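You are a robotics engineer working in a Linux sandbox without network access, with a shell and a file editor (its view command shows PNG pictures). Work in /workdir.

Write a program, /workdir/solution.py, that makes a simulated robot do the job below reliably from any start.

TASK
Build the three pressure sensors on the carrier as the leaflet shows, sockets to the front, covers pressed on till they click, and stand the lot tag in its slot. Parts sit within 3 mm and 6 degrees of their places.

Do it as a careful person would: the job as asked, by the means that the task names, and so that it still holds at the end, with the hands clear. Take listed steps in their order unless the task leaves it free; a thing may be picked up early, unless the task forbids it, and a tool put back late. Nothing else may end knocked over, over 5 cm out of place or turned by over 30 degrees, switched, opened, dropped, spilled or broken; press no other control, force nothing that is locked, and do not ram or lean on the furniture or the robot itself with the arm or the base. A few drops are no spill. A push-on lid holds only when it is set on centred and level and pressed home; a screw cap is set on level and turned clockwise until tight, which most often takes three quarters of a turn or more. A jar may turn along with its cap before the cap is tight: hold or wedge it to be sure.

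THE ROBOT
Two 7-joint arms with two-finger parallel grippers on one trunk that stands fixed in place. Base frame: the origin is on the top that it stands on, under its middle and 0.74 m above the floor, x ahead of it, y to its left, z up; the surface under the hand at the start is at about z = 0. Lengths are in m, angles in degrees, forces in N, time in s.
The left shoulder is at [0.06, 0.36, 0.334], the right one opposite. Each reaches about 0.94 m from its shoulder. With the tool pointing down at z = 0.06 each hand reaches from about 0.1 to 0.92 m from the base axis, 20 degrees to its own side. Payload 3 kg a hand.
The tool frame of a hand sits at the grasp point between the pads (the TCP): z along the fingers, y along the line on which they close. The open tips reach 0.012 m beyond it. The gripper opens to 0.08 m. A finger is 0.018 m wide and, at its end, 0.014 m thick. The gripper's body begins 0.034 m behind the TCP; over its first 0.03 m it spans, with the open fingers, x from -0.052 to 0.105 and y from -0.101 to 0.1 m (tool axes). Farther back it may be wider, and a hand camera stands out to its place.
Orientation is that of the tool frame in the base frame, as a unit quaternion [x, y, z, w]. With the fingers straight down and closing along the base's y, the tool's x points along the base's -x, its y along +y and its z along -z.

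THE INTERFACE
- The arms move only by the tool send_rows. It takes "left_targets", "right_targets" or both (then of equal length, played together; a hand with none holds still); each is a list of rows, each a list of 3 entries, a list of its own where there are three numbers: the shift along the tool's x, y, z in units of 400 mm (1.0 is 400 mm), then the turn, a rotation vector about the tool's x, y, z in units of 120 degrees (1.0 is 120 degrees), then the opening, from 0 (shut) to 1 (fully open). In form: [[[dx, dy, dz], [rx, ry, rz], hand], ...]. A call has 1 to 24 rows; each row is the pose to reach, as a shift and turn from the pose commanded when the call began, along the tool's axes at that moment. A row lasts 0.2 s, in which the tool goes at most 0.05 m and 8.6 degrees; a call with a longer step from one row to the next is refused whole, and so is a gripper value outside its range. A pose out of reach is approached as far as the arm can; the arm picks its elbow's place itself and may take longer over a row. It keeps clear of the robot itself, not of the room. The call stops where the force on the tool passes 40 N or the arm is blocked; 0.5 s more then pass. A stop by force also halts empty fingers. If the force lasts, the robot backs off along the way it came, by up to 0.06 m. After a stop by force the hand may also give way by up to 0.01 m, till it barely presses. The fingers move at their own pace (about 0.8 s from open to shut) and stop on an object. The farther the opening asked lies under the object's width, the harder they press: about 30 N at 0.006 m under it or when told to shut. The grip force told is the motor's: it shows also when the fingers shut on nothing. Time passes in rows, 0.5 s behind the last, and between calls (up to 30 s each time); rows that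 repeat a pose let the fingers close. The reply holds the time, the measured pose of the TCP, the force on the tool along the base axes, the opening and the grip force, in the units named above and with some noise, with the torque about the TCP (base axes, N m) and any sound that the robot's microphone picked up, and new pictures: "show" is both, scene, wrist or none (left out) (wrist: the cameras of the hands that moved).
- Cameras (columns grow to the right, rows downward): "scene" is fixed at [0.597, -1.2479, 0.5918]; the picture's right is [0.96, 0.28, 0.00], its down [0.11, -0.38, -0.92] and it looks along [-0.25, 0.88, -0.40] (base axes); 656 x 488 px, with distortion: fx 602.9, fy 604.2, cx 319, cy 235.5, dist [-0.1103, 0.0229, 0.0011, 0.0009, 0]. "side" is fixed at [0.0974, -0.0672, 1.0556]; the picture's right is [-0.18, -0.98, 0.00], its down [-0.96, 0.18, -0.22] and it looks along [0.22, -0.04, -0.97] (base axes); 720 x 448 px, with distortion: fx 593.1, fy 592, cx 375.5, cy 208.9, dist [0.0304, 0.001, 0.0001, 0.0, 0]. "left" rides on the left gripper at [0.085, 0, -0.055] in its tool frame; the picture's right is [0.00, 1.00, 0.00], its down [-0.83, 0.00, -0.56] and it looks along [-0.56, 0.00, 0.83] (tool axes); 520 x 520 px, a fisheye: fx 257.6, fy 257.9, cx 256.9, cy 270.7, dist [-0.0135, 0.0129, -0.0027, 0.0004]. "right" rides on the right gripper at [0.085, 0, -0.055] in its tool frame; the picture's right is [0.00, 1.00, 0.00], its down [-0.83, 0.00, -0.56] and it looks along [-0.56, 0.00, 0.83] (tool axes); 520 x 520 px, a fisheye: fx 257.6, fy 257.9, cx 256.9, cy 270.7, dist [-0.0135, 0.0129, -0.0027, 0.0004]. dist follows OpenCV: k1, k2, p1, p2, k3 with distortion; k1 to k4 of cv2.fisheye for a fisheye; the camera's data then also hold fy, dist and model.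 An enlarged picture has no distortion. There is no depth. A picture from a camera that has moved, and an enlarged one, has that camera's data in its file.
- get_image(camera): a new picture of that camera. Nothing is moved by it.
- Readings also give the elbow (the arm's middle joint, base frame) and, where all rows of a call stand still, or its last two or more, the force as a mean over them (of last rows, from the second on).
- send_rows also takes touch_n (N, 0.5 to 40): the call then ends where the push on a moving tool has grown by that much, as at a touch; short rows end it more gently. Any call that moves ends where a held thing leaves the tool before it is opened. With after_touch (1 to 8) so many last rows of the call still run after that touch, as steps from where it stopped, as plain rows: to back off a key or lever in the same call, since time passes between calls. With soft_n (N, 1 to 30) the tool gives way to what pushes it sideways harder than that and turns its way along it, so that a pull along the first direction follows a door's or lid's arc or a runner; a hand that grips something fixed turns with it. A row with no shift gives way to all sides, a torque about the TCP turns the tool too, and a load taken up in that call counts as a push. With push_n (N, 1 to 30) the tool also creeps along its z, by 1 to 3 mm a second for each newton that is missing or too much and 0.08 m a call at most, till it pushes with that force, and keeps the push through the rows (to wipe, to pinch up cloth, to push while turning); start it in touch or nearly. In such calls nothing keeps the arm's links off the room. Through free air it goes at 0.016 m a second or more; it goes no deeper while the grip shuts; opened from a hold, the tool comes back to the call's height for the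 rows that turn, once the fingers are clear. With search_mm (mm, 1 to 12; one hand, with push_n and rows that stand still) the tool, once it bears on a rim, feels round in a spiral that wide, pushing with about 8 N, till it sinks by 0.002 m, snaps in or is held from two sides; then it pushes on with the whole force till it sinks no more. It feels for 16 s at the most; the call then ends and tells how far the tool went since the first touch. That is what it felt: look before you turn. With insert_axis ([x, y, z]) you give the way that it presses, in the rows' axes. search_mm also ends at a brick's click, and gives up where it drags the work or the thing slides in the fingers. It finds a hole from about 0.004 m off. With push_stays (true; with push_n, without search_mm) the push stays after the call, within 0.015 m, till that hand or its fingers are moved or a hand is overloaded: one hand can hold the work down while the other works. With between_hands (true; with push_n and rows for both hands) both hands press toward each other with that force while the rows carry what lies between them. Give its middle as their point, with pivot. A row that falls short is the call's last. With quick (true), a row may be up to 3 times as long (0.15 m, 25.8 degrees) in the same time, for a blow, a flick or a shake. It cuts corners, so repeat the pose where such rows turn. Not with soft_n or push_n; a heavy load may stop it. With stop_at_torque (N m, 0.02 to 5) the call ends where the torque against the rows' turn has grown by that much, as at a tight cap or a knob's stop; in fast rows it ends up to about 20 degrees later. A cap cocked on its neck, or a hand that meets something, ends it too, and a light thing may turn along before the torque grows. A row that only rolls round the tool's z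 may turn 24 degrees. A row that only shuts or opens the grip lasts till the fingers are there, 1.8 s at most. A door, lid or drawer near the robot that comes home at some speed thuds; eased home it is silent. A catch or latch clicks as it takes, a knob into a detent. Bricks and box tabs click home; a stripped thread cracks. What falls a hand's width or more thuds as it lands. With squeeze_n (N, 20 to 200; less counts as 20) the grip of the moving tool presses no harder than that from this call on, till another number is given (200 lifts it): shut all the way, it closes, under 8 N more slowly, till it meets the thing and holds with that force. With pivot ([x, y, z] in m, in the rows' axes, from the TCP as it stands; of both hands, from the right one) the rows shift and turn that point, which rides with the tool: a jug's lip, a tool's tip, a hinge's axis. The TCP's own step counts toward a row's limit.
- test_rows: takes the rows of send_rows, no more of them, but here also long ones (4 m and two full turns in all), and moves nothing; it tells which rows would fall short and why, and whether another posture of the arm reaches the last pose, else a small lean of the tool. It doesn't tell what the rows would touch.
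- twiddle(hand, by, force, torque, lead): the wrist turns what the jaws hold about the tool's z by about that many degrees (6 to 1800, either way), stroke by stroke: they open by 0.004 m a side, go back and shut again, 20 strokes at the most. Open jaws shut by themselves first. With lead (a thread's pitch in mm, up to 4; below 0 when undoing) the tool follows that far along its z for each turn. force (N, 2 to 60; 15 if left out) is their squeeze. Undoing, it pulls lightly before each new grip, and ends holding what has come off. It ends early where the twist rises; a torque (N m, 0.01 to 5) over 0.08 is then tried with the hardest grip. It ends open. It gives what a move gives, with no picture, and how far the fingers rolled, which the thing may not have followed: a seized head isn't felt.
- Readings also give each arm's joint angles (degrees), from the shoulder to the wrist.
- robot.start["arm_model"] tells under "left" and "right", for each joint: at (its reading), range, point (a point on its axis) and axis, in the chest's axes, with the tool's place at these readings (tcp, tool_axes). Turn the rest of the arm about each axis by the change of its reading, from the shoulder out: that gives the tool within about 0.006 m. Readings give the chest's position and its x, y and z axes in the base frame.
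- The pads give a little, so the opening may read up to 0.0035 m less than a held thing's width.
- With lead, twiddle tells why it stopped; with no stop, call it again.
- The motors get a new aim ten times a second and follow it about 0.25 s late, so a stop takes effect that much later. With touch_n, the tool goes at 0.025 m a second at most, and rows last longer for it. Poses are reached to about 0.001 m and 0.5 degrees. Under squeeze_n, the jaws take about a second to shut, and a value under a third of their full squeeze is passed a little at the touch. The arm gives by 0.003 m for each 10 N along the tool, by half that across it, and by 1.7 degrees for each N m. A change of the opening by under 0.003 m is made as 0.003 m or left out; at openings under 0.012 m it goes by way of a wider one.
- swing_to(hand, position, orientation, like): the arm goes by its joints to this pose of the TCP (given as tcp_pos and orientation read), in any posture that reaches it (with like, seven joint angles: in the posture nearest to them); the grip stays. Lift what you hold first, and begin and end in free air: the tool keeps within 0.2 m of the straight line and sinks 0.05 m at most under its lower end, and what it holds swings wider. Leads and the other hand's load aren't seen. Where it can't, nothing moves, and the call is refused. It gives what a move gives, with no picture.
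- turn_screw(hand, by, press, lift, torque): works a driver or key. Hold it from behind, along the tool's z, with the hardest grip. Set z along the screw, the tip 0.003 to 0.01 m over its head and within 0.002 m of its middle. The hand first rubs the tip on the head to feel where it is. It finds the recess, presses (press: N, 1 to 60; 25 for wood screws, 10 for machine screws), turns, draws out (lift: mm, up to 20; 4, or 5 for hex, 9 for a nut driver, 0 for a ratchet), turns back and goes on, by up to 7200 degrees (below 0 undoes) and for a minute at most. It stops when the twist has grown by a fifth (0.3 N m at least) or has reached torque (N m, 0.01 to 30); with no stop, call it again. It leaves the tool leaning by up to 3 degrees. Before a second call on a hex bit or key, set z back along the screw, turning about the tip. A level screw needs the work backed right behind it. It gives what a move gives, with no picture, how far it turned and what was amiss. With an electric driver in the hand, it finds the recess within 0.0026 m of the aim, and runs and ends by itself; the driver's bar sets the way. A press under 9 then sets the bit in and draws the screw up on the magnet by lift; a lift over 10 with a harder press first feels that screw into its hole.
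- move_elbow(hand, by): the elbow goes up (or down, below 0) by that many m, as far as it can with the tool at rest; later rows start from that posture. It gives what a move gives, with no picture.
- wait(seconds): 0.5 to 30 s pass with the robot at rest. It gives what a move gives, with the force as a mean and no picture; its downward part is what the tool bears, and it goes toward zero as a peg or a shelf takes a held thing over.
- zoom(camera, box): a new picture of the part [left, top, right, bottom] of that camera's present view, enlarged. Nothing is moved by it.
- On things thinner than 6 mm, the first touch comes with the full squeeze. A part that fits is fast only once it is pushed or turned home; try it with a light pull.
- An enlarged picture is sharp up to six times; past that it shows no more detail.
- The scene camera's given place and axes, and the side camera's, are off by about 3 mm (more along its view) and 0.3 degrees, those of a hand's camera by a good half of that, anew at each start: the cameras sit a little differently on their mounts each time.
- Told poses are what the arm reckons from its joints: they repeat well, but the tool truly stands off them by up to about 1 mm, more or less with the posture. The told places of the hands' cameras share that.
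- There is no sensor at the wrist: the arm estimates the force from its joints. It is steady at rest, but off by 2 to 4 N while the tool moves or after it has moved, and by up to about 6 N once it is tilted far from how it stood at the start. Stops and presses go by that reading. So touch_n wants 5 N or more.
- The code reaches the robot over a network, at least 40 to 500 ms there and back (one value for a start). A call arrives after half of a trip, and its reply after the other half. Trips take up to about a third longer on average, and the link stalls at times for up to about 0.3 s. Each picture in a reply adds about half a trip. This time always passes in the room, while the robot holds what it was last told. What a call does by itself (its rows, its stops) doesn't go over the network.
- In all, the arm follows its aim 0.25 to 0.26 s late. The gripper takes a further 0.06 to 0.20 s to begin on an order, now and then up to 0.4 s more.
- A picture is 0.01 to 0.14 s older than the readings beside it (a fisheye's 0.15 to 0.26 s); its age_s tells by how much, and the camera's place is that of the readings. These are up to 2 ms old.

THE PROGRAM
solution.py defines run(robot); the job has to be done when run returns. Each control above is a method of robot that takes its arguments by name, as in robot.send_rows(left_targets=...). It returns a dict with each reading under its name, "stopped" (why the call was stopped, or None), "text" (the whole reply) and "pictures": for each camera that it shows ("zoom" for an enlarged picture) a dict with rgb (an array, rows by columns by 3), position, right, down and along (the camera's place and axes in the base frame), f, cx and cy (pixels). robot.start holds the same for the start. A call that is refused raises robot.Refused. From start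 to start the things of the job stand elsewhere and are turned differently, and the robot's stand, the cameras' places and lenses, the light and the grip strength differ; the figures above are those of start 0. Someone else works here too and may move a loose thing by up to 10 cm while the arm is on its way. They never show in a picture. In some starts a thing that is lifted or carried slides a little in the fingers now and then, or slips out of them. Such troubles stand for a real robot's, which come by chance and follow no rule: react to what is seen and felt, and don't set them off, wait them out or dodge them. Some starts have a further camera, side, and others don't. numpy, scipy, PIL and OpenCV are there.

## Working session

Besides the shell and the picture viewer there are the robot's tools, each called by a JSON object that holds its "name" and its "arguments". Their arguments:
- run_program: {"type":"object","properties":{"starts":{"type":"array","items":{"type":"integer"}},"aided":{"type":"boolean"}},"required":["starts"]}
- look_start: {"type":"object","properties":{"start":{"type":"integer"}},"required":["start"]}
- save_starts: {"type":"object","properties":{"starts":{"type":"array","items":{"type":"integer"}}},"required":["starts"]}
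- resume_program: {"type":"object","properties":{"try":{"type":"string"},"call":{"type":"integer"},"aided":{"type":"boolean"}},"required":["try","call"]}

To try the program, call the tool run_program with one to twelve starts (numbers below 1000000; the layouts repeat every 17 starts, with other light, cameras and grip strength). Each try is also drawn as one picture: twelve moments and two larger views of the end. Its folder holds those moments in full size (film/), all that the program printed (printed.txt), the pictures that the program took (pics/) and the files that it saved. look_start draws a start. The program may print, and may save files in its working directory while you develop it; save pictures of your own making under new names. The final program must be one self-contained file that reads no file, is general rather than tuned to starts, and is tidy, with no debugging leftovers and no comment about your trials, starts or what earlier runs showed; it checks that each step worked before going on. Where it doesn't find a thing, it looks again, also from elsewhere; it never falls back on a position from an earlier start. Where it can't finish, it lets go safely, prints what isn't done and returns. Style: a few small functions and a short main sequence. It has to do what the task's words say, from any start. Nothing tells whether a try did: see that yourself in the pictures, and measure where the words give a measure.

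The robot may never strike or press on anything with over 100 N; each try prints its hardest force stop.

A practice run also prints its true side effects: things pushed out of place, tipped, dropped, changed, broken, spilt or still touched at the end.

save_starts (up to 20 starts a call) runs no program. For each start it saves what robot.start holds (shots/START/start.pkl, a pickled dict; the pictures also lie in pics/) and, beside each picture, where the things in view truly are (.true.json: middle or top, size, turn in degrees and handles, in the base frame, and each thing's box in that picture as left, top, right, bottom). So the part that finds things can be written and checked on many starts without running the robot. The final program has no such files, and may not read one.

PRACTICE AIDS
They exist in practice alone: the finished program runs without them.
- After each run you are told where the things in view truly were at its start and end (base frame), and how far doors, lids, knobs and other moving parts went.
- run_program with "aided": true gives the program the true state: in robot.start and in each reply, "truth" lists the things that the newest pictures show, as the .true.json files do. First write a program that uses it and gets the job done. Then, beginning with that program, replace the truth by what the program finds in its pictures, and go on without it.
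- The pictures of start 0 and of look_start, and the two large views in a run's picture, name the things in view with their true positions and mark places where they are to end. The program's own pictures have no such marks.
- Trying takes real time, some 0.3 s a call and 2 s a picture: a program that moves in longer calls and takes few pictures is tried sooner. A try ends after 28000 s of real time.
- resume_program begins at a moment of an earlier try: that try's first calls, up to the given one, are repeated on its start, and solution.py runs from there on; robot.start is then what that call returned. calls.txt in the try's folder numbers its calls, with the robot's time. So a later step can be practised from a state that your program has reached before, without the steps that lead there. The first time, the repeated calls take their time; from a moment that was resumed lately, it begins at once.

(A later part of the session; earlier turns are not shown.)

```bash
cd /workdir; cat dev/p4_job.py
```

```text
# ---------------------------------------------------------------- the things


def held(tips, x=0, yaw=0, lean=0):
    """The tool's pose in a part's frame, with the finger tips this high above the part's foot."""
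    return pose(x, 0, tips + 12 * np.cos(np.radians(lean)) + 9 * np.sin(np.radians(abs(lean))), yaw, lean) @ DOWN


@dataclass(eq=False)
class Kind:
    shape: Shape
    painted: float = 1  # the least share of it that shows its paint
    width: float = 0  # between the fingers, as it is set in
    entry: float = 0  # how high above its seat it may first touch something
    grips: tuple = ()  # those with which it can be set in, the best first
    places: tuple = ()  # in the holder
    turns: tuple = (0,)  # those about z that leave it the same
    shade: float = 1  # how bright it looks, for its paint


@dataclass(eq=False)
class Thing:
    name: str
    kind: Kind
    paint: str = None
    hand: Hand = None
    host: "Thing" = None
    seat: np.ndarray = None  # in the host's frame
    pose: np.ndarray = None  # where it was last seen
    done: bool = False
    tried: tuple = ()  # the tool's poses at which it was gripped

    @property
    def shape(self):
        return self.kind.shape

    @property
    def middle(self):
        return carry(self.pose, self.shape.middle)

    @property
    def goal(self):
        return self.host.pose @ self.seat


HOUSINGS = Kind(HOUSING, 0.65, 48, 7, [held(11), *(held(10, 21, lean=lean) for lean in (15, 25, 35, 45))], shade=0.55)
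CELLS = Kind(CELL, 0.4, 18, 4, [held(4.2, yaw=90)], [pose(-58, y, 6) for y in (70, 0, -70)], range(-180, 180, 5))
BOARDS = Kind(BOARD, 0.45, 14, 15, [held(4.5, yaw=90), held(4.5, yaw=-90)], [pose(23, y, 13) for y in (74, 0, -74)])
COVERS = Kind(COVER, 0.85, 54.6, 7, [held(2), held(2, -12), held(2, -24), held(2, -24, lean=-10),
                                     *(held(1.5, 15, lean=lean) for lean in (20, 35))])
TAGS = Kind(TAG, 0.4, 50, 10, [held(26, lean=lean) for lean in (0, 15, 25)], [pose(90, 0, 6)], (0, 180))


class Bench:
    """What is known of the table. The parts are listed in the order of the leaflet's steps."""

    def __init__(self, left, right):
        self.hands = left, right
        self.carrier = Thing("carrier", Kind(CARRIER), "orange", left, pose=pose(), done=True)
        self.holder = Thing("holder", Kind(HOLDER), "white", right)
        self.leaflet = Thing("leaflet", Kind(LEAFLET))
        housings = [Thing(f"{paint} housing", HOUSINGS, paint, left, self.carrier, pose(0, y, PLATE))
                    for paint, y in zip(("white", "black", "blue"), NESTS)]
        cells = [Thing(f"cell of the {h.name}", CELLS, "brass", right, h, pose(z=3.5)) for h in housings]
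        boards = [Thing(f"{paint} board", BOARDS, paint, right, h, pose(z=13))
                  for paint, h in zip(("red", "green", "yellow"), housings)]
        covers = [Thing(f"{h.paint} cover", COVERS, h.paint, left, h, pose(z=22.4)) for h in housings]
        tag = Thing("lot tag", TAGS, "yellow", right, self.carrier, pose(0, SLOT, PLATE, 90))
        self.parts = [*housings[::-1], *cells, *boards, *covers, tag]
        self.bare = np.zeros(TABLE_GRID.shape[:2], bool)

    @property
    def loose(self):
        return [part for part in self.parts if part.pose is not None and not part.done]

    def around(self, thing):
        things = self.carrier, self.holder, self.leaflet, *self.parts
        return [(t.shape, t.pose) for t in things if t.pose is not None and t is not thing]

    def off_middle(self, points):
        """How far to the side of the table's middle the points lie. The carrier stands in that middle."""
        return abs(points[..., 1] - self.carrier.pose[1, 3])

    @property
    def workspace(self):
        off_feet = norm(abs(TABLE_GRID[..., :2]) - BASES["left"], axis=2) > 100
        return off_feet & (abs(TABLE_GRID[..., 0] - 360) < 320) & (self.off_middle(TABLE_GRID) < 590)

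    def lookout(self, hand, y, height=250, lean=10):
        """The hand's place for looking down at y: over the table, and clear of where the other hand is parked."""
        middle = self.carrier.pose[1, 3] * hand.outward
        y = np.clip(y * hand.outward, max(middle - 440, -480) + 220, middle + 440) * hand.outward
        return pose(406 - 210 * np.sin(np.radians(lean)), y, height, pitch=lean) @ DOWN

    def park(self, hand):
        if not hand.parked:
            hand.swing(self.lookout(hand, 480 * hand.outward, HIGH))
            hand.parked = True

    def other(self, hand):
        return self.hands[hand is self.hands[0]]


# ---------------------------------------------------------------- finding

SURE = 0.42  # an outline that fits better than this is taken for the thing


def look_from(hand, y, bench):
    bench.park(bench.other(hand))
    hand.swing(bench.lookout(hand, y))
    view = hand.look()
    bench.bare |= view.painted(TABLE_GRID, "table")
    return view


def locate(plate, places, bench):
    """Finds the carrier or the holder, looking from one place after the other, and gives the view that shows it."""
    for y in places:
        view = look_from(plate.hand, y, bench)
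        for spot in patches(view.painted(TABLE_GRID + 10 * UP, plate.paint) & bench.workspace, 250)[:4]:
            poses = [pose(*spot, yaw) for yaw in range(-48, 49, 2)]
            T, quality = hunt(view, plate.shape, poses, grid(70, 3.5), 3.5, (10, 10, 1, 0.1, 0.1, 5))
            if quality > 0.48:
                plate.pose = raised(T, -T[2, 3])
                return view
    raise Trouble(f"the {plate.name} is nowhere to be seen")


def find_leaflet(views):
    trials = [hunt(view, LEAFLET, [pose(x, y, 0, yaw) for x in (470, 545) for yaw in range(-12, 13, 3)],
                   grid(40, 5), 5, (20, 20, 1, 0.1, 0.1, 5))[0] for view in views for y in range(-300, 301, 75)]
    return max(trials, key=lambda T: sum(len(view.outline(LEAFLET, T)[0]) * fit([view], LEAFLET, T, [1] * 6)[1] for view in views))


def lookalikes(part, bench):
    """The known things whose paint could be taken for the part's."""
    paints = (part.paint, "yellow") if part.kind is CELLS else (part.paint,)
    return [t for t in bench.parts if t.paint in paints and t is not part and t.pose is not None]


def tinted(view, part, bench, points):
    """Which of the points show the part's paint, other than on a thing that is known."""
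    mask = view.painted(points, part.paint, part.kind.shade)
    for thing in lookalikes(part, bench):
        mask[mask] = ~thing.shape.hides(thing.pose, 2 * points[mask] - view.eye, view.eye)
    return mask


def spots_like(view, part, bench):
    lift = (5 + part.shape.middle[2]) * UP
    return patches(tinted(view, part, bench, TABLE_GRID + lift) & bench.workspace, np.median(part.shape.size)) + lift


def cell_share(view, cell, T, bench):
    """How well the colours agree with a cell: it shows its steel face, or else is a small thing all of brass."""
    middle = carry(T, CELL.middle)
    if unit(view.eye - middle) @ T[:3, 2] > 0.45:
        return min(1, 1.2 - view.painted(carry(T, circle(3.5, 8.5)), cell.paint).mean())
    inside, outside = tinted(view, cell, bench, middle + circle(3, 0)), view.painted(middle + circle(15, 0), cell.paint)
    return min(1, 2 * inside.mean()) * max(0, 1 - 3 * outside.mean())


def paint_share(view, part, T, bench):
    """From 0 to 1: how well the colours in sight agree with the pose."""
    points = carry(T, part.shape.skin)
    for shape, place in bench.around(part):
        points = points[~shape.hides(place, points, view.eye)]
    if not len(points):
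        return 0
    share = min(1, view.painted(points, part.paint, part.kind.shade).mean() / part.kind.painted)
    return share * cell_share(view, part, T, bench) if part.kind is CELLS else share


def likeness(view, part, T, quality, bench):
    loose = [(t.shape, t.pose) for t in bench.loose if t is not part]
    in_sight = len(view.outline(part.shape, T, loose)[0]) / len(part.shape.outline(T, view.eye))
    return quality * paint_share(view, part, T, bench) * min(1, in_sight / 0.7)


def find_on_table(view, part, bench):
    """The best place for the upright part on the table, and how like the part that looks."""
    shape, findings = part.shape, []
    for spot in spots_like(view, part, bench)[:6]:
        T, quality = hunt(view, shape, [pose(*spot[:2], 0, yaw) for yaw in range(-88, 89, 8)], grid(16, 2), 2, (10, 10, 0.1, 0.1, 0.1, 8))
        if not any(meet(shape, T, *other, -4) for other in bench.around(part)):
            findings.append((T, likeness(view, part, T, quality, bench)))
    return best(findings)


def find_in_holder(view, part, bench):
    """The free place in the holder that shows most of the part's paint, and how much."""
    places = [bench.holder.pose @ place for place in part.kind.places]
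    free = [T for T in places if not any(t.pose is not None and is_near(t.pose, T, 1, 1) for t in bench.parts)]
    return best((T, paint_share(view, part, T, bench)) for T in free)


def survey(bench):
    """Looks over the whole table and notes where everything lies."""
    left, right = bench.hands
    locate(bench.carrier, (0, 200, -200), bench)
    calibrate(right, bench)
    calibrate(left, bench)
    views = [look_from(left, 0, bench), look_from(left, 350, bench), locate(bench.holder, (-370, -200, -500), bench)]
    bench.leaflet.pose = find_leaflet(views)
    for part in bench.parts:
        if part.kind.places:
            T, sureness = find_in_holder(views[2], part, bench)
        else:
            T, sureness = best(find_on_table(view, part, bench) for view in views[:2])
        part.pose = T if sureness > SURE else None


def calibrate(hand, bench):
    """Finds how far the camera is off its given place, by looking at the carrier from two sides."""
    carrier, rows, seen = bench.carrier, [], []
    bench.park(bench.other(hand))
    for yaw in (0, -90 * hand.outward):
        hand.travel(carrier.pose @ pose(z=80, yaw=yaw) @ DOWN)
        T, quality = hunt(hand.look(), CARRIER, [carrier.pose], grid(8, 2), 2, (5, 5, 5, 0.05, 0.05, 2), bench.around(carrier))
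        if quality < SURE:
            raise Trouble("the carrier is not where it was seen")
        rows.append(np.hstack([np.eye(3)[:, :2], -hand.pose[:3, :3]]))
        seen.append(T[:3, 3])
    solution = np.linalg.lstsq(np.vstack(rows), np.hstack(seen), rcond=None)[0]
    hand.camera_error = hand.camera_error + solution[2:]
    carrier.pose = pose(*np.append(solution[:2], 0) - T[:3, 3]) @ T


def face_up(T):
    axis = abs(T[2, :3]).argmax()
    return axis, np.sign(T[2, axis])


def laid_flat(shape, T):
    axis, sign = face_up(T)
    up = UP - T[2, 2] * T[:3, 2] if shape is CELL and axis < 2 else sign * T[:3, axis]
    return about(carry(T, shape.middle), rotation(up, UP)) @ T


def print_up(views, T):
    """The tag's outline is the same either way up; its print lies in its upper half."""
    flipped, word = T @ about(TAG.middle, (180, 0, 0)), grid(3.5, 0.5)[:, [2, 0, 1]] * (1, 3, 1) + (0, 0, 31.5)
    if tilt(T) < 35 or tilt(T) > 145:
        return min(T, flipped, key=tilt)
    return max(T, flipped, key=lambda U: sum(view.colours(carry(U, word))[:, 0].std() for view in views))


def merit(views, part, T, quality, bench):
    """How much of the pictures a pose explains."""
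    shape, others = part.shape, bench.around(part)
    if any(t.kind is part.kind and norm(t.middle - carry(T, shape.middle)) < 6.5 for t in lookalikes(part, bench)):
        return 0
    rays = np.vstack([view.outline(shape, T, others)[0] - view.eye for view in views])
    length = (norm(np.cross(rays[:, 0], rays[:, 1]), axis=1) / norm(rays[:, 0], axis=1)).sum()
    rests = shape.lowest(T) < 3 or any(meet(shape, T, *other, 3.5) for other in others)
    possible = 1 if rests and not any(meet(shape, T, *other, -2.5) for other in others) else 0.25
    colours = np.mean([paint_share(view, part, T, bench) for view in views])
    return length / (4 * np.sort(shape.size)[1:].sum()) * (quality - 0.3) * colours * possible


def recognise(views, part, spot, bench):
    """The part's pose near the spot, however it lies, from two enlarged views."""
    shape, findings, reach = part.shape, [], 1.5 if part.kind is CELLS else 4
    poses = guesses(views[0], shape, spot, lambda points: tinted(views[0], part, bench, points))
    poses = [T for k, T in enumerate(poses) if k < 10 or sum(face_up(U) == face_up(T) for U in poses[:k]) < 3]
    poses += [T @ about(shape.middle, turn) for T in poses[:3] for turn in 180 * np.eye(3)]
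    for T, tipping, odds in [(T, 15, 1) for T in poses] + [(laid_flat(shape, T), 0.01, 1.2) for T in poses]:
        T, _ = fit(views[:1], shape, T, (10, 10, 3, tipping, tipping, 15), reach=reach)
        T, _ = shifted(views[1], shape, T, np.outer(range(-15, 40), unit(views[0].eye - carry(T, shape.middle))), 1)
        T, quality = fit(views, shape, T, (10, 10, 10, tipping, tipping, 15), bench.around(part), reach)
        if shape.lowest(T) < 2.5:
            slack = (3, 3, 0.01, tipping / 5, tipping / 5, 3)
            T, quality = fit(views, shape, raised(T, -shape.lowest(T)), slack, bench.around(part))
        findings.append((T, odds * merit(views, part, T, quality, bench)))
    T, worth = best(findings)
    if shape is BOARD and part.pose is not None:
        T = min(T, T @ pose(yaw=180), key=lambda U: norm(turn_between(U, part.pose)))
    return print_up(views, T) if shape is TAG else T, worth


def examine(part, spot, bench):
    """Looks at the spot from two sides."""
    hand, views = part.hand, []
    y = bench.lookout(hand, spot[1] + 90 * hand.outward)[1, 3]
    y = bench.lookout(hand, y - 180 * hand.outward)[1, 3]
    for side in (0, 180):
        hand.travel(bench.lookout(hand, y + side * hand.outward, lean=np.clip((370 - spot[0]) / 6, 10, 35)))
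        views.append(hand.look_at(spot, 90))
    for thing in bench.loose + [bench.holder]:
        if thing is not part and norm(thing.middle - spot) < 60 + thing.shape.size.max() / 2:
            T, quality = fit(views, thing.shape, thing.pose, (3, 3, 0.1, 0.1, 0.1, 2), bench.around(thing), 4)
            thing.pose = T if quality > 0.55 else thing.pose
    return recognise(views[::-1], part, spot, bench)


def search(part, bench):
    """Looks for the part where it was last seen, then all over the table."""
    hand, seen = part.hand, []
    last = [] if part.pose is None else [np.append(part.middle[:2], 8 + part.shape.middle[2])]
    for y in [spot[1] for spot in last] + [y * hand.outward for y in (150, 450, -200)]:
        hand.swing(bench.lookout(hand, y))
        spots, findings = list(spots_like(hand.look(), part, bench)), []
        near = [spot for spot in spots[:12] if last and norm(spot - last[0]) < 70]
        for spot in near[:2] + last + spots[:6] + [t.middle for t in lookalikes(part, bench) if t.kind is not CELLS]:
            if all(norm(spot - other) > 22 for other in seen) and best(findings)[1] < 0.5:
                seen.append(spot)
                findings.append(examine(part, spot, bench))
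        if best(findings)[1] > 0.15:
            part.pose = best(findings)[0]
            return
    raise Trouble("it is nowhere to be seen")


def sight(part, bench, sure):
    """Measures the part anew from close by."""
    view, upright = part.hand.look(), abs(part.pose[2, 2])
    spin = 0.01 if part.kind is CELLS and upright > 0.7 else 8
    tipping = 0.01 if is_near(part.pose, laid_flat(part.shape, part.pose), 9, 1) else 2
    poses = [about(part.middle, yaw * UP) @ part.pose for yaw in (-spin, 0, spin)]
    T, quality = hunt(view, part.shape, poses, grid(12, 2), 2, (10, 10, 0.2, tipping, tipping, spin), bench.around(part))
    if likeness(view, part, T, quality, bench) < sure * (0.7 if part.kind is CELLS else 1):
        raise Trouble("it is not where it was seen")
    part.pose = T


def sight_host(view, part, bench):
    host = part.host
    T, quality = fit([view], host.shape, host.pose, (3, 3, 1, 0.05, 0.05, 1), bench.around(host), 1.8)
    if quality < 0.35:
        host.done = host is bench.carrier
        raise Trouble(f"the {host.name} is not where it was")
    host.pose = T


def sight_load(view, part):
    """Measures how the part lies between the fingers, where it may have slid."""
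    hand, findings = part.hand, []
    along_sight = (hand.pose @ pose(pitch=-50))[:3, :3]
    slack = (3, 1, 0.1, 0.1, 1, 0.1) if part.kind is CELLS else (5, 1, 5, 0.5, 8, 0.5)
    for x, z, pitch in sorted(product(range(-9, 10, 3), range(-9, 10, 3), (-16, -8, 0, 8, 16)), key=norm):
        findings.append(fit([view], part.shape, hand.pose @ pose(x, 0, z, pitch=pitch) @ hand.load, slack, axes=along_sight))
        if findings[-1][1] > 0.7 or findings[0][1] > 0.6:
            break
    T, quality = best(findings)
    if quality < 0.55:
        raise Trouble("it can't be made out between the fingers")
    part.pose, hand.load = T, inv(hand.pose) @ T


def is_seated(part, bench):
    view = part.hand.look_at(carry(part.goal, part.shape.middle))
    sight_host(view, part, bench)
    slack = (2, 2, 0.1, 2, 2, 0.1) if part.kind is CELLS else (2, 2, 2, 2, 2, 2)
    poses = [pose(*shift) @ part.goal for shift in grid(1.2, 1.2)]
    T, quality = hunt(view, part.shape, poses, np.zeros((1, 3)), 1.2, slack, bench.around(part))
    if quality < SURE or paint_share(view, part, T, bench) < 0.4 or not is_near(T, part.goal, 2.2, 4):
        return False
    part.pose = T
    return True
```

```bash
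cd /workdir; cat dev/p5_plan.py
```

```text
# ---------------------------------------------------------------- planning

CARRY_HEIGHT = 56
LEANS = np.arange(-50, 81.0)


@dataclass
class Grip:
    tool: np.ndarray  # in the part's frame, as the part lies
    load: np.ndarray  # the part in the tool's frame, once the fingers have shut
    width: float
    direct: bool  # whether the part can be set in with it


def hover(shape, T):
    return raised(T, CARRY_HEIGHT - shape.lowest(T))


def way_in(shape, T, tool):
    """The poses by which the hand comes to a part at T: from above, and at last along its fingers."""
    near, heights = tool @ pose(z=-18), carry(T, shape.corners)[:, 2]
    height = max(tool[2, 3] + CARRY_HEIGHT - heights.min(), heights.max() + 25, near[2, 3])
    return raised(near, height - near[2, 3]), near, tool


def is_free(tool, opening, things, bench):
    for shape, T in hand_shapes(tool, opening) + [(CAMERAS, tool)]:
        if (shape.lowest(T) < (0.3 if shape is FINGER else 2) or bench.off_middle(carry(T, shape.corners)).max() > 645
                or any(meet(shape, T, other, place, 8 if other is LEAFLET else 0.5) for other, place in things)):
            return False
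    return tool[0, 2] < 0.45


def landings(shape, load):
    """For each lean of the hand: how far from upright, and how roughly, the part would come to rest."""
    ups = np.stack([np.sin(np.radians(LEANS)), 0 * LEANS, -np.cos(np.radians(LEANS))], 1)
    foot, tips, palm = ((ups @ corners.T).min(1) for corners in
                        (carry(load, shape.corners), FINGER.corners, np.vstack([PALM.corners, CAMERAS.corners])))
    drop, ups = np.maximum(0, foot - np.minimum(tips - 0.4, palm - 2.5)), ups @ load[:3, :3]
    axis = abs(ups / shape.size).argmax(1)
    share = ups[np.arange(len(ups)), axis]
    rest = np.where(axis < 2, 90, np.where(share > 0, 0, 180))
    rough = 0.5 * np.degrees(np.arccos(np.minimum(1, abs(share)))) + 0.1 * abs(LEANS) + 3 * drop
    return np.where(drop < 4, rest + rough, 999), drop


def direct_grips(part):
    hand, kind = part.hand, part.kind
    turns = sorted((pose(yaw=turn) for turn in kind.turns), key=lambda turn: norm(turn_between(part.pose @ turn, part.goal)))
    grips = [Grip(turn @ G, inv(G), kind.width, True) for G, turn in product(kind.grips, turns)]
    rooms = [min(ROOMY, round(hand.room(part.pose @ g.tool)), round(hand.room(part.goal @ inv(g.load)))) for g in grips]
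    return [grip for grip, room in ranked(zip(grips, rooms)) if room >= CRAMPED]


def pad_places(points, slope, floor):
    """Places for the pads on a face, whose points are given in the tool's axes, and how long a hold each gives."""
    for x in np.linspace(points[:, 0].min() - 4.5, points[:, 0].max() + 4.5, 9):
        under = points[abs(points[:, 0] - x) < 8.5]
        if len(under):
            deepest = min(under[:, 2].min() + 17, (floor - slope[0] * x + 9 * abs(slope[0])) / slope[2])
            for tips in deepest - np.array([0, 1.5, 4, 8]):
                touched = under[under[:, 2] < tips - 0.3]
                if len(touched) and norm(np.ptp(touched, axis=0)) > 3:
                    yield np.array([x, 0, tips - 12]), touched.mean(0), norm(np.ptp(touched, axis=0))


def other_grips(part):
    """All the grips with which the part might be moved to a better place or set upright, the handiest first."""
    shape, hand, grips = part.shape, part.hand, []
    floor = max(0, shape.lowest(part.pose)) + (0.5 if shape is TAG else 1.2)
    leans = [*range(-50, 81, 5), 47.5] if shape in (CELL, TAG) else range(-50, 81, 10)
    for (middle, axis, width, points), sign in product(shape.pinches(range(0, 90, 10) if shape is CELL else [0]), (1, -1)):
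        middle, axis = carry(part.pose, middle), sign * part.pose[:3, :3] @ axis
        yaw, slant = np.degrees([np.arctan2(-axis[0], axis[1]), np.arcsin(axis[2].clip(-1, 1))])
        for roll in np.linspace(slant, 0, 1 + round(abs(slant) / 10)):
            level = pose(*middle, yaw, 0, roll)
            T = about(middle, rotation(axis, level[:3, 1])) @ part.pose
            for lean in leans if abs(roll) < 45 and abs(slant - roll) < 35 else ():
                frame = level @ pose(pitch=lean) @ DOWN
                sink = abs(frame[2, 1]) * (width / 2 + 18)
                for place, touch, hold in pad_places(carry(inv(frame) @ T, points), frame[2, :3], floor + sink - middle[2]):
                    tool = frame @ pose(*place)
                    if hand.room(tool) >= CRAMPED:
                        lever = norm(carry(frame, touch) - part.middle)
                        cost = (landings(shape, inv(tool) @ T)[0].min() + 60 / min(hold, 15) + 0.3 * lever + 0.15 * abs(lean)
                                + 0.2 * abs(roll) + 0.6 * abs(slant - roll) + 0.05 * abs(yaw) + 0.4 * max(0, ROOMY - hand.room(tool)))
                        grips.append((Grip(inv(part.pose) @ tool, inv(tool) @ T, width, False), -cost))
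    return [grip for grip, _ in ranked(grips)]


def first_in_reach(hand, options, spare):
    """The first of the (choice, way) pairs whose way the hand can go. Ways much like a failed one are passed over."""
    def alike(A, B):
        return is_near(A, B, 50, 12) and hand.room(A) < hand.room(B) + 8

    failed = []
    for choice, way in options:
        if not any(len(way) == len(other) and all(map(alike, way, other)) for other in failed):
            if hand.reaches(way, spare):
                return choice
            failed.append(way)
            if len(failed) > 30:
                break


def free_grips(part, grips, bench):
    hand, shape, things = part.hand, part.shape, bench.around(part)
    for grip in grips:
        above, near, tool = way_in(shape, part.pose, part.pose @ grip.tool)
        if (sum(is_near(tool, tried, 8, 15) for tried in part.tried) > 1
                or not is_free(tool, grip.width + 3, things + [(shape, tool @ grip.load)], bench)):
            continue
        openings = [opening for opening in np.minimum(80, grip.width + np.array([7, 12, 20, 26]))
                    if all(is_free(T, opening, things + [(shape, part.pose)], bench) for T in (tool, near, above))]
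        if openings:
            way = [*route(hand.pose, above), tool, above]
            if grip.direct:
                way += [*route(above, hover(shape, part.goal) @ inv(grip.load)), part.goal @ inv(grip.load)]
            yield (grip, openings[-2:][0]), way


def lies_by_seat(part):
    return norm(part.pose[:3, 3] - part.goal[:3, 3]) < 15 and tilt(part.pose) < 45


def choose_grip(part, bench):
    """A grip that is free and in reach, and the opening for it."""
    choice = first_in_reach(part.hand, free_grips(part, direct_grips(part), bench), 6)
    if choice or (part.kind is CELLS and lies_by_seat(part) and len(part.tried) < 8):
        return choice
    return first_in_reach(part.hand, free_grips(part, other_grips(part), bench), 3)


def free_slides(part, bench):
    """Where the shut fingers could start, and how far they could go, to slide the part into its seat or into the open."""
    hand, shape, things = part.hand, part.shape, bench.around(part)
    top, foot = np.append(part.middle[:2], carry(part.pose, shape.corners)[:, 2].max()), BASES[hand.side]

    def openness(shift):
        clear = sum(not meet(shape, pose(*shift) @ part.pose, *thing, margin) for thing in things for margin in (-2, 5, 15, 25))
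        return clear + 0.2 * min(170, norm((top + shift)[:2] - foot))

    shifts = sorted(circle(30, 0, n=12), key=openness)[:-5:-1]
    if lies_by_seat(part):
        shifts.insert(0, (carry(part.goal, shape.middle) - part.middle) * (1.1, 1.1, 0))
    heading = np.degrees(np.arctan2(*(top[:2] - foot)[::-1]))
    tools = [held(0, yaw=yaw) for yaw in (90, 0, 45, -45)]
    tools += [pose(yaw=heading + yaw) @ held(0, x, lean=lean)
              for lean, x in ((30, -2), (45, 2), (50, 6), (55, 9), (59, 10)) for yaw in (0, 15, -15, 30, -30, 45, -45)]
    for shift, tool in product(shifts, tools):
        start, end = (pose(*top + way) @ tool for way in (0, shift))
        if all(hand.room(T) > CRAMPED and is_free(raised(T, -1), 0, things, bench) for T in (start, end)):
            yield (start, shift), [*route(hand.pose, raised(start, 60)), start, end]


def free_places(part, bench):
    """Poses on the bare table in which the part could be left, upright if possible and easy to grip again."""
    hand, shape, things = part.hand, part.shape, bench.around(part)
    room = int((shape.size.max() + 50) / CELL_SIZE)
    bare = (cv2.blur(np.float32(bench.bare), (room, room)) > 0.97) & bench.workspace & (bench.off_middle(TABLE_GRID) < 500)
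    spots = TABLE_GRID[::5, ::5][(bare & (TABLE_GRID[..., 0] < 500))[::5, ::5]]
    spots = spots[norm(spots[:, :2] - BASES[hand.side], axis=1) > ROOMY]
    costs, drops = landings(shape, hand.load)
    places = []
    for k, yaw in product({costs.argmin(), *costs[::10].argsort()[:4] * 10}, range(-150, 151, 15)):
        T = pose(yaw=yaw, pitch=LEANS[k]) @ DOWN @ hand.load
        T = pose(*-carry(T, shape.middle)[:2], drops[k] - shape.lowest(T)) @ T
        heading = min(norm(turn_between(T @ pose(yaw=turn), pose())) for turn in part.kind.turns[::6] or [0])
        awkward = 0.3 * heading if costs[k] < 90 else 20 * abs(T[1, 2]) + 8 * T[0, 2]
        wrists = spots[:, :2] + wrist(T @ inv(hand.load))
        cost = costs[k] + awkward + 0.1 * abs(yaw) + 0.1 * norm(spots - hand.pose[:3, 3], axis=1)
        roomy = norm(wrists - BASES[hand.side], axis=1) > ROOMY
        places += [((spot, T), -c) for spot, c in zip(spots[roomy], cost[roomy])]
    for (spot, T), _ in ranked(places):
        T = pose(*spot) @ T
        tool, above = T @ inv(hand.load), hover(shape, T) @ inv(hand.load)
        if (not any(meet(shape, T, *thing, 25) for thing in things) and is_free(tool, hand.span + 7, things, bench)
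                and is_free(pose(*spot, 0) @ held(2), 80, things, bench)):
            yield T, [*route(hand.pose, above), tool, tool @ pose(z=-18)]


# ---------------------------------------------------------------- handling


def slide(part, bench):
    """Slides the part a little way with the finger tips. Out of this hand's reach, it is left to the other."""
    hand = part.hand
    choice = first_in_reach(hand, free_slides(part, bench), 1)
    if not choice:
        part.hand = bench.other(hand)
        return
    (start, shift), hand.opening = choice, 0
    part.tried += (start,)
    hand.travel(raised(start, 60))
    if hand.feel_to(raised(start, 6)) and not hand.feel_to(raised(start, -8), step=1):
        pressed = raised(hand.pose, -1.5)
        hand.move(pressed, pose(*shift) @ pressed, step=3, touch_n=25)
        part.pose = pose(*shift) @ part.pose


def pull_holder(part, bench):
    """Draws the holder out by its pocket, once only, if the part lies on it too near the arm's foot."""
    holder, hand = bench.holder, bench.holder.hand
    riders = [t for t in bench.loose if meet(t.shape, t.pose, HOLDER, holder.pose, 3)]
    away, tool = part.middle[:2] - BASES[hand.side], holder.pose @ held(8.5, 90, lean=10)
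    shift = pose(*35 * unit(away))
    if (holder.tried or part not in riders or hand is not part.hand or norm(away) > 160
            or meet(HOLDER, shift @ holder.pose, CARRIER, bench.carrier.pose, 3) or not is_free(tool, 76, bench.around(part), bench)):
        return False
    holder.tried, hand.opening = (tool,), 76
    hand.travel(raised(tool, 70))
    if hand.feel_to(tool):
        hand.set_fingers(0)
    if abs(hand.width - 58) < 4:
        before = hand.pose
        hand.move(shift @ before, step=4, touch_n=20)
        for thing in riders + [holder]:
            thing.pose = pose(*hand.pose[:2, 3] - before[:2, 3]) @ thing.pose
    hand.set_fingers(76)
    return True


def move_neighbour(part, bench):
    """Moves a loose part away, if that one keeps the hand from gripping."""
    neighbours = [t for t in bench.loose if t is not part and t.hand is part.hand and norm(t.middle - part.middle) < 140]
    for neighbour in sorted(neighbours, key=lambda t: norm(t.middle - part.middle))[:4]:
        place, neighbour.pose = neighbour.pose, None
        helps = choose_grip(part, bench)
        neighbour.pose = place
        if helps and choose_grip(neighbour, bench):
            take(neighbour, bench, 0.55)
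            set_down(neighbour, bench)
            return True
    return False


def take(part, bench, sure):
    """Picks the part up, and tells whether it can be set in with this grip."""
    hand = part.hand
    if hand.twisted:
        hand.swing(bench.lookout(hand, part.pose[1, 3]))
    for _ in range(4):
        choice = choose_grip(part, bench)
        if not choice:
            if not (pull_holder(part, bench) or move_neighbour(part, bench)):
                slide(part, bench)
            raise Trouble("there was no room to grip it")
        grip, hand.opening = choice
        hand.travel(way_in(part.shape, part.pose, part.pose @ grip.tool)[0])
        sight(part, bench, sure)
        above, near, tool = way_in(part.shape, part.pose, part.pose @ grip.tool)
        if is_near(above, hand.pose, 12, 10) and is_free(tool, hand.opening, bench.around(part), bench):
            break
    part.tried += (tool,)
    hand.move(above, raised(above, -5))
    hand.feel_to(near, tool)
    if not is_near(hand.pose, tool, 2.7, 3):
        part.tried += (tool,)
        raise Trouble("the hand met something on its way down")
    hand.set_fingers(0)
    hand.part, hand.span, hand.load = part, grip.width, inv(hand.pose) @ tool @ grip.load
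    hand.load[1, 3] = grip.load[1, 3]
    lift(hand)
    return grip.direct


def lift(hand):
    shape, T = hand.part.shape, hand.pose @ hand.load
    hand.rise_to(hand.pose[2, 3] + max(10, CARRY_HEIGHT - shape.lowest(T)))


def lower(part, goal, entry, feel_round=False):
    """Lowers the part by touch, and tells how far above the goal it stopped."""
    hand = part.hand
    tool = goal @ inv(hand.load)
    hand.move(hover(part.shape, goal) @ inv(hand.load))
    if hand.feel_to(raised(tool, entry + 4)):
        hand.feel_to(raised(tool, -3), step=1)
    if feel_round and hand.pose[2, 3] > tool[2, 3] + 2.5:
        hand.feel_round()
    return hand.pose[2, 3] - tool[2, 3]


def release(hand):
    part, hand.part = hand.part, None
    hand.set_fingers(hand.span + 7)
    hand.move(*way_in(part.shape, part.pose, hand.pose)[1::-1])


def set_down(part, bench):
    """Leaves the part on the bare table."""
    hand = part.hand
    for _ in range(3):
        goal = first_in_reach(hand, free_places(part, bench), 6)
        if goal is None:
            break
        above = hover(part.shape, goal) @ inv(hand.load)
        swing = min(1, abs(hand.pose[2, 2] - above[2, 2]) + norm(hand.pose[2, :2] - above[2, :2])) * part.shape.size.max() / 2
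        hand.rise_to(hand.pose[2, 3] + swing)
        hand.travel(raised(above, swing))
        if lower(part, goal, 4) < 9:
            release(hand)
            part.pose = raised(part.pose, -part.shape.lowest(part.pose))
            return
        bench.bare &= norm(TABLE_GRID - goal[:3, 3], axis=2) > 40
        lift(hand)
    raise Trouble("there is no room to set it down")


def set_in(part, bench):
    hand = part.hand
    for attempt in range(3):
        if attempt:
            lift(hand)
        hand.travel(hover(part.shape, part.goal) @ inv(hand.load))
        view = hand.look_at(raised(part.goal, 20)[:3, 3])
        sight_load(view, part)
        sight_host(view, part, bench)
        if lower(part, part.goal, part.kind.entry, feel_round=True) < 2.5:
            break
    release(hand)


def press(cover):
    """Presses on the cover's middle with the shut fingers till it clicks."""
    hand, top = cover.hand, cover.goal @ held(10)
    hand.travel(raised(top, 30))
    hand.set_fingers(0)
    if hand.feel_to(raised(top, 5)):
        hand.feel_to(raised(top, -4), step=1.5)
    for _ in range(8):
        if hand.clicked or hand.force[2] > 31:
            break
        hand.move(raised(hand.pose, -2), step=1)
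    hand.move(raised(top, 50))
    if not hand.clicked:
        raise Trouble("it did not click")


def clear(hand, bench):
    """Empties the hand and raises it off the things."""
    if hand.part:
        lift(hand)
        set_down(hand.part, bench)
    hand.rise_to(100)
    hand.set_fingers(80)


def fell_home(part, bench):
    """Whether a part that was last seen at its seat lies in it."""
    if part.pose is None or norm(part.pose[:2, 3] - part.goal[:2, 3]) > 25:
        return False
    part.hand.rise_to(100)
    part.hand.travel(hover(part.shape, part.goal) @ part.kind.grips[0])
    return is_seated(part, bench)


def find_again(part, bench):
    """Finds a part that is lost, and tells whether it lies in its seat."""
    if fell_home(part, bench):
        return True
    search(part, bench)
    return fell_home(part, bench)


def put_in(part, bench, lost):
    """One go at getting the part into its seat."""
    part.hand.clicked = False
    for _ in range(4):
        if lost and find_again(part, bench):
            break
        if take(part, bench, 0.33 if lost else 0.55):
            set_in(part, bench)
            if not is_seated(part, bench):
                raise Trouble("it is not in its seat")
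            break
        set_down(part, bench)
        lost = tilt(part.pose) > 8
    else:
        raise Trouble("it still can't be gripped for setting in")
    if part.kind is COVERS:
        press(part)


def mount(part, bench, lost=False):
    for attempt in range(10):
        try:
            if attempt:
                for hand in bench.hands:
                    if not hand.parked:
                        clear(hand, bench)
            if not part.host.done:
                mount(part.host, bench, lost=True)
            bench.park(bench.other(part.hand))
            put_in(part, bench, lost or attempt > 0 or part.pose is None)
            part.done = True
            return
        except (Trouble, part.hand.robot.Refused) as trouble:
            print(f"{part.name}: {trouble}")
    raise Trouble(f"the {part.name} could not be put in")


def withdraw(hand, bench):
    """Lets go of what the hand holds and takes it out of the way."""
    with suppress(Trouble):
        if not hand.parked:
            clear(hand, bench)
    with suppress(Trouble):
        if hand.part:
            hand.feel_to(raised(hand.pose, -hand.pose[2, 3]))
            release(hand)
    with suppress(Trouble):
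        bench.park(hand)


def run(robot):
    bench = Bench(Hand(robot, "left"), Hand(robot, "right"))
    try:
        survey(bench)
        for part in bench.parts:
            mount(part, bench)
    except (Trouble, robot.Refused) as trouble:
        print(trouble)
        print("Not done:", ", ".join(part.name for part in bench.parts if not part.done))
    for hand in bench.hands:
        withdraw(hand, bench)
```

```bash
cd /workdir; cat dev/dbg0.py dev/dbg1.py dev/drop.py dev/lib.py dev/t20.py dev/build.sh dev/rep.py dev/resume.py; ls runs; du -sh runs; df -h . | tail -1
```

```text
# ======== debug
np.set_printoptions(suppress=True,precision=1,linewidth=200)
def ypr(T): return np.r_[T[:3,3],Rotation.from_matrix(T[:3,:3]).as_euler('ZYX',degrees=True)].round(1)
def draw(view,items,name,scale=1.5,gain=1.2):
    im=cv2.resize((255*(view.camera['rgb'][...,::-1]/255.)**(1/gain)).astype(np.uint8),None,fx=scale,fy=scale,interpolation=cv2.INTER_CUBIC)
    for k,(sh,T) in enumerate(items):
        E=sh.outline(T,view.eye,view.screens+[i for i in items if i[1] is not T]); E=E[view.shows(E).all(1)]
        for a,b in ((view.project(E)+.5)*scale-.5)*16:
            cv2.line(im,tuple((a*.8+b*.2).astype(int)),tuple((a*.2+b*.8).astype(int)),[(0,255,0),(255,0,255),(0,255,255)][k%3],1,cv2.LINE_AA,4)
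    cv2.imwrite(name+'.png',im[::-1,::-1])


# ======== debug wrappers
import time as _time
_log=open('log.txt','w'); _trace=open('trace.txt','w'); _n=[0]; _things=[]; _truth={}; _t=[0]
def _say(*a): print(f'{_t[0]:.0f}s c{_n[0]}',*a,file=_log,flush=True)
class _Robot:
    def __init__(s,r): s.r=r; s.start=r.start; s.Refused=r.Refused; s.note(r.start)
    def note(s,r):
        for t in r.get('truth') or []: _truth[t['name'],len([1 for u in r['truth'][:r['truth'].index(t)] if u['name']==t['name']])]=t
        s.truth=r.get('truth') or getattr(s,'truth',[])
    def __getattr__(s,k):
        def f(**kw):
            r=getattr(s.r,k)(**kw); _n[0]+=1; _t[0]=r.get('time',_t[0]); s.note(r)
            h=[l for l in r['text'].split('\n') if l.startswith('heard')]
            if h: _say('   ',k,h)
            if r.get('stopped') and 'as much as was asked' not in r['stopped']: _say('   ',k,'STOP',r['stopped'][:200])
            if r.get('stopped') and 'as much as was asked' in r['stopped']: print('   TOUCH',r['stopped'][:200],file=_trace)
            if k=='test_rows' and 'every row' not in r['text']: _say("    test",r["text"][5:110].replace('\n',' '))
            if k in('send_rows','move_elbow','swing_to'):
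                side=kw.get('hand') or ('left' if 'left_targets' in kw else 'right')
                T=pose(*1000*np.array(r[side+'_tcp_pos'])); T[:3,:3]=Rotation.from_quat(r[side+'_orientation']).as_matrix()
                w=wrist(T)-BASES[side]; e=1000*np.array(r[side+'_elbow']); d=e[:2]-BASES[side]
                print(f'{_t[0]:.0f}s c{_n[0]}',k[:4],side[0],ypr(T@DOWN).round().astype(int),'wr',int(norm(w)),'elbow',e.astype(int),'side',int((w[0]*d[1]-w[1]*d[0])/norm(w)),np.round(r[side+'_joint angles']).astype(int),np.round(r[side+'_wrist_force']),'STOP' if r['stopped'] else '',file=_trace,flush=True)
            return r
        return f
def _true(part,T):
    k=part.name.split()[0] if part.name.startswith('cell') else part.name.split()[-1]
    c=[t for t in _rob[0].truth if t['name'].endswith(k) and (k in('cell','tag') or t['name'].startswith(part.paint))]
    if not c or T is None: return ''
    m=carry(T,part.shape.corners.min(0)/2+part.shape.corners.max(0)/2); t=min(c,key=lambda t:norm(np.array(t['centre'])*1000-m))
    return f"| est-true {(m-np.array(t['centre'])*1000).round(1)} yaw {t['yaw']+90} tilt {t['tilt']}"
_rob=[]; _q=[0]; _view=[None]
def _wrap(name,after):
    f=globals()[name]
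    def g(*a,**k):
        try: r=f(*a,**k)
        except Trouble as e:
            if not getattr(e,'told',0): _say('  !',name,e); e.told=1
            after(None,*a); raise
        after(r,*a); return r
    globals()[name]=g
def _fitq(r,views,*a): _q[0]=round(float(r[1]),2); _view[0]=views[0]
_wrap('fit',_fitq)
_l=[0]
_wrap('likeness',lambda r,*a:_l.__setitem__(0,round(float(r),2)))
def _pic(view,items,tag): draw(view,items,f'd{_n[0]:04}_{tag}',1)
def _zxy(T): return np.r_[T[:3,3],Rotation.from_matrix((T@DOWN)[:3,:3]).as_euler('ZXY',degrees=True)].round().astype(int)
def _surv(r,b):
    _say('carrier',ypr(b.carrier.pose),'holder',b.holder.pose is not None and ypr(b.holder.pose),'leaflet',b.leaflet.pose is not None and ypr(b.leaflet.pose))
    for p in b.parts: _say(' survey',p.name,'MISSING' if p.pose is None else ypr(p.pose),_true(p,p.pose))
_wrap('survey',_surv)
def _sight(r,p,b,s): _say(' sight',p.name,ypr(p.pose),_l[0],_true(p,p.pose)); _pic(_view[0],[(p.shape,p.pose)],'sight')
_wrap('sight',_sight)
import pickle as _pickle
def _rec(r,views,p,spot,b):
    _say(' recog',p.name,spot.round(),ypr(r[0]),'tilt',round(tilt(r[0])),'M',round(r[1],2),_true(p,r[0]))
    for k,v in enumerate(views): _pic(v,[(p.shape,r[0])],f'rec{k}')
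    _pickle.dump(dict(views=[(v.camera,v.eye,v.screens and [T for _,T in v.screens]) for v in views],gains=views[0].gains,name=p.name,spot=spot,truth=_rob[0].truth,result=r,bench={o.name:(o.pose,o.done) for o in (b.carrier,b.holder,b.leaflet,*b.parts)}),open(f'rec{_n[0]:04}.pkl','wb'))
_wrap('recognise',_rec)
_wrap('calibrate',lambda r,h,t:_say('cal',h.side,h.camera_error,ypr(t.carrier.pose)))
_wrap('choose_grip',lambda r,p,t:r and _say(' grip',p.name,p.hand.side,'direct' if r[0].direct else f'OTHER land {landings(p.shape,r[0].load)[0].min():.0f}','tool',_zxy(p.pose@r[0].tool),'w',round(r[0].width),r[1]))
_wrap('take',lambda r,p,t,s:_say(' took',p.name,'w',round(p.hand.width,1),p.hand.part and ypr(DOWN@p.hand.load)))
def _load(r,view,p): _say(' load',ypr(DOWN@p.hand.load),_q[0],'w',round(p.hand.width,1),_true(p,p.pose))
_wrap('sight_load',_load)
def _host(r,view,p,t): _say(' host',ypr(p.host.pose),_q[0]); _pic(view,[(p.shape,p.pose),(p.host.shape,p.host.pose)],'host')
_wrap('sight_host',_host)
_wrap('lower',lambda r,p,g,e,*a:r is not None and _say(' lower','HIGH' if r>2.5 else '',round(r,1),ypr(inv(g)@p.hand.pose@p.hand.load),'tool',_zxy(p.hand.pose),'tilt',round(tilt(g)),'F',p.hand.force,bool(p.hand.stopped)))
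def _seat(r,p,t): _say(' SEATED' if r else ' NOT SEATED',p.name,ypr(inv(p.goal)@p.pose),_q[0],_true(p,p.pose)); _pic(_view[0],[(p.shape,p.pose),(p.host.shape,p.host.pose)],'seat')
_wrap('is_seated',_seat)
_wrap('press',lambda r,p:_say(' press',p.hand.clicked))
_wrap('slide',lambda r,p,b:_say('  ! SLIDE',p.hand.side,_zxy(p.hand.pose)))
_wrap('pull_holder',lambda r,p,b:r and _say('  ! PULLED',ypr(b.holder.pose)))
_wrap('move_neighbour',lambda r,p,b:r and _say('  ! NEIGHBOUR'))
for _k in ('search','set_down','put_in','clear'): _wrap(_k,lambda *a:0)
_run=run
def run(robot):
    _rob.append(_Robot(robot)); t0=_time.time(); _run(_rob[0]); _say('cpu',round(_time.process_time()),'wall',round(_time.time()-t0))


_put0=put_in
def put_in(part,b,lost):
    _pickle.dump(dict(bench={o.name:(o.pose,o.done) for o in (b.carrier,b.holder,b.leaflet,*b.parts)},err=[h.camera_error for h in b.hands],bare=np.packbits(b.bare)),open(f'state{_n[0]:04}.pkl','wb'))
    return _put0(part,b,lost)


# ======== practice: let parts fall on the way, to exercise the recovery
_rng=np.random.default_rng(); _drop={'left':None,'part':None,'seen':set()}
DROP_P={HOUSINGS:.5,CELLS:.7,BOARDS:.7,COVERS:.5,TAGS:1}
_take0=take
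def take(part,bench,*a):
    _drop.update(part=part,left=None)
    if part.name not in _drop['seen'] and _rng.random()<DROP_P[part.kind]: _drop['left']=int(_rng.integers(1,26))
    _drop['seen'].add(part.name)
    return _take0(part,bench,*a)
_ga=_Robot.__getattr__
def _ga2(s,k):
    f=_ga(s,k)
    if k!='send_rows': return f
    def g(**kw):
        key=[q for q in kw if q.endswith('targets')][0]; p=_drop['part']; rows=kw[key]
        if _drop['left'] is None or p.hand.part is None or rows[0][2]>0: return f(**kw)
        n=_drop['left']
        if 'touch_n' in kw: n=0; rows=[[[0,0,0],[0,0,0],0]]*3; kw={}
        if n>=len(rows): _drop['left']-=len(rows); return f(**kw)
        rows=[[a,b,min(1,(p.hand.span+8)/80) if i>=n else 0] for i,(a,b,c) in enumerate(rows[:n+3])]
        _drop['left']=None; r=f(**{**kw,key:rows}); r['stopped']='let fall in practice'; r['text']+=' left the tool'
        _say('    FELL',p.name,np.round(1000*np.array(r[p.hand.side+'_tcp_pos'])))
        return r
    return g
_Robot.__getattr__=_ga2
_mount0=mount
def mount(part,bench,lost=False):
    if not (part.host.done or lost): return
    try: _mount0(part,bench,lost)
    except Trouble as e:
        _say('  ! GAVE UP',e); print('GAVE UP',e)
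        try: clear(part.hand,bench)
        except Trouble: part.hand.part=None; part.hand.set_fingers(80)
exec(open('/workdir/dev/off.py').read()+''.join(open(f'/workdir/dev/{f}.py').read() for f in('p3_hand','p4_job','p5_plan')))
from ds import *
STALE=('025_14_0280','025_14_0559','025_14_0842','025_14_0700')
class FakeHand(Hand):
    def __init__(s,side): s.side=side; s.outward=np.sign(BASES[side][1]); s.pose=pose(370,300*s.outward,250)@DOWN; s.part=None
    def reaches(s,way,spare): return True
def holder_of(s):
    h=[t for t in things(s%17) if 'holder' in t['name']][0]; return pose(*np.array(h['centre'][:2])*1000,0,h['yaw']+90)
def setup(d):
    b=Bench(FakeHand('left'),FakeHand('right')); all_={t.name:t for t in (b.carrier,b.holder,b.leaflet,*b.parts)}
    if 'holder' not in d['bench']: b.holder.pose=holder_of(int(d['id'].split('_')[1]))
    for n,(T,done) in d['bench'].items(): all_[n].pose,all_[n].done=T,done
    V=[{k:View(r[k],r['tool'][:3,:3]@r['err'],hand_at(r['tool'],r['width'])) for k in('wide','zoom') if k in r} for r in d['views']]
    return b,all_[d['name']],V
def centre(sh,T): return carry(T,(sh.corners.min(0)+sh.corners.max(0))/2)
def good(d,p,T,a=8,l=5): return abs(tilt(T)-d['truth']['tilt'])<a and norm(centre(p.shape,T)-np.array(d['truth']['centre'])*1000)<l
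def pmap(f,L):
    from multiprocessing import Pool; cv2.setNumThreads(1)
    with Pool(2) as P: return P.map(f,L,1)
def load_rec(f):
    d=pickle.load(open(f,'rb')); s=int(f.split('start')[1].split('/')[0])
    b=Bench(FakeHand('left'),FakeHand('right')); all_={t.name:t for t in (b.carrier,b.holder,b.leaflet,*b.parts)}
    for n,(T,done) in d['bench'].items(): all_[n].pose,all_[n].done=T,done
    if 'holder' not in d['bench']:
        b.holder.pose=holder_of(s)
        if not all_['lot tag'].done and d['name']!='lot tag': all_['lot tag'].pose=b.holder.pose@pose(90,0,6)
    V=[]
    for cam,eye,scr in d['views']:
        v=View(cam,0,list(zip((PALM,FINGER,FINGER),scr))); v.eye=eye; v.gains=d['gains']; V.append(v)
    p=all_[d['name']]; k='cell' if p.kind is CELLS else p.name.split()[-1]
    c=[t for t in d['truth'] if t['name'].endswith(k) and (k in('cell','tag') or t['name'].startswith(p.paint))]
    d['t']=min(c,key=lambda t:norm(np.array(t['centre'])*1000-d['spot'])) if c else None
    return d,b,p,V
exec(open('/workdir/dev/lib.py').read())
def case(f):
    d,b,p,V=load_rec(f); T,m=recognise(V,p,d['spot'],b); t=d['t']
    e=centre(p.shape,T)-np.array(t['centre'])*1000 if t else None
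    return f"{f[14:-4]} {p.name[:17]} was {tilt(d['result'][0]):.0f}:{d['result'][1]:.2f} now {tilt(T):.0f}:{m:.2f}"+(f" true {t['tilt']} err {e.round()} spot off {norm((d['spot']-np.array(t['centre'])*1000)[:2]):.0f}" if t else '')
if __name__=='__main__':
    for r in pmap(case,sorted(f for a in sys.argv[1:] for f in glob.glob(f'/workdir/runs/{a}'))): print(r)
#!/bin/bash
cd /workdir/dev
if [ "$1" = final ]; then cat p1_shapes.py p2_vision.py p3_hand.py p4_job.py p5_plan.py > ../solution.py
else cat p1_shapes.py p2_vision.py p3_hand.py p4_job.py p5_plan.py dbg0.py dbg1.py $1 > ../solution.py; fi
cd /tmp && python3 -c "
import runpy; runpy.run_path('/workdir/solution.py')"
import sys,glob,re,numpy as np
for d in sorted(glob.glob(f'/workdir/runs/{sys.argv[1]}_*'),key=lambda d:int(d.split('start')[1])):
    print('==',d.split('/')[-1],end=' ')
    try:
        L=[l for l in open(d+'/trace.txt').read().split('\n')[:-1] if 'elbow' in l]
        E=np.array([[int(v) for v in re.search(r'elbow \[(.*?)\]',l).group(1).split()] for l in L])
        i=abs(E[:,1]).argmax(); k=E[:,2].argmin()
        print('t',L[-1].split()[0],'elbow max|y|',E[i],L[i].split()[1],'min z',E[k],L[k].split()[1])
        out=[]
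        for l in open(d+'/log.txt'):
            c=l.split()[1]; l=l.strip().replace('; the commanded pose is now the measured one','')
            if 'FELL' in l: out.append('\n  '+c+' FELL '+' '.join(l.split('FELL')[1].split('[')[0].split()[::1]).replace('of the ','').replace(' housing','' if 'cell' in l else ' hous'))
            elif 'left the tool' in l: out.append('\n  '+c+' SLIP')
            elif 'recog' in l: out.append('r'+re.search(r'tilt (\d+) M',l).group(1)+('/'+l.split()[-1] if '|' in l else '')+':'+re.search(r' M (\S+)',l).group(1))
            elif 'OTHER' in l: out.append('O'+l.split('land ')[1].split()[0])
            elif 'not between' in l and out and out[-1][0]=='\n': pass
            elif ('STOP' in l and 'it sank' not in l) or 'MISSING' in l: out.append('['+c+' '+' '.join(l.split()[2:])[:110]+']')
            elif '  !' in l: out.append('['+c+' '+l.split('!')[1].strip()[:50]+']')
            elif 'HIGH' in l: out.append('H'+l.split('HIGH')[1].split()[0])
            elif ' SEATED' in l and 'NOT' not in l: out.append('.')
            elif 'cpu' in l: out.append('\n  '+' '.join(l.split()[2:]))
        print('  '+' '.join(out))
    except Exception as e: print(e)
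"""python3 dev/resume.py runs/030_start2/state0123.pkl [extra hook]: debug build that begins from that state"""
import sys,pickle,base64,zlib,subprocess,re,numpy as np,os
d=pickle.load(open(sys.argv[1],'rb'))
s={k:d[k] for k in('bench','err','bare') if k in d}
if 'err' not in s:
    L=open(os.path.dirname(sys.argv[1])+'/log.txt').read()
    s['err']=[np.array(re.search(f'cal {h} \\[(.*?)\\]',L).group(1).split(),float) for h in('left','right')]
open('/workdir/dev/_resume.py','w').write(f'''

import base64 as _b64,zlib as _z
def survey(b):
    s=_pickle.loads(_z.decompress(_b64.b64decode({base64.b64encode(zlib.compress(pickle.dumps(s)))!r})))
    for o in (b.carrier,b.holder,b.leaflet,*b.parts): o.pose,o.done=s['bench'][o.name]
    for h,e in zip(b.hands,s['err']): h.camera_error=e
    if 'bare' in s: b.bare=np.unpackbits(s['bare'])[:b.bare.size].reshape(b.bare.shape).astype(bool)
    else:
        for h,y in ((0,0),(0,350),(1,-370)): look_from(b.hands[h],y,b)
_m1=mount
def mount(p,b,lost=False):
    if not p.done: _m1(p,b,lost)
''')
subprocess.run(['/workdir/dev/build.sh',' '.join(['_resume.py']+sys.argv[2:])])
002_start0
003_start0
004_start0
005_start0
006_start0
007_start0
008_start17
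008_start18
008_start19
008_start20
008_start21
008_start22
008_start23
008_start24
008_start25
009_start0
010_start0
011_start0
012_start0
013_start0
014_start0
015_start0
016_start1
016_start2
016_start3
016_start4
017_start2
018_start4
019_start2
020_start0
021_start2
021_start3
021_start4
021_start6
022_start2
023_start2
024_start10
024_start2
024_start3
024_start5
024_start7
024_start8
025_start0
025_start1
025_start11
025_start12
025_start13
025_start14
025_start15
025_start16
025_start9
026_start10
026_start3
027_start0
027_start1
027_start2
028_start0
028_start13
028_start2
028_start3
028_start4
028_start6
029_start13
029_start2
029_start3
029_start4
029_start6
030_start1
030_start2
030_start4
030_start5
031_start2
032_start2
033_start2
034_start2
035_start2
036_start2
037_start10
037_start11
037_start7
037_start8
5.0G	runs
/dev/vda        252G  6.5G   75G   8% /
```

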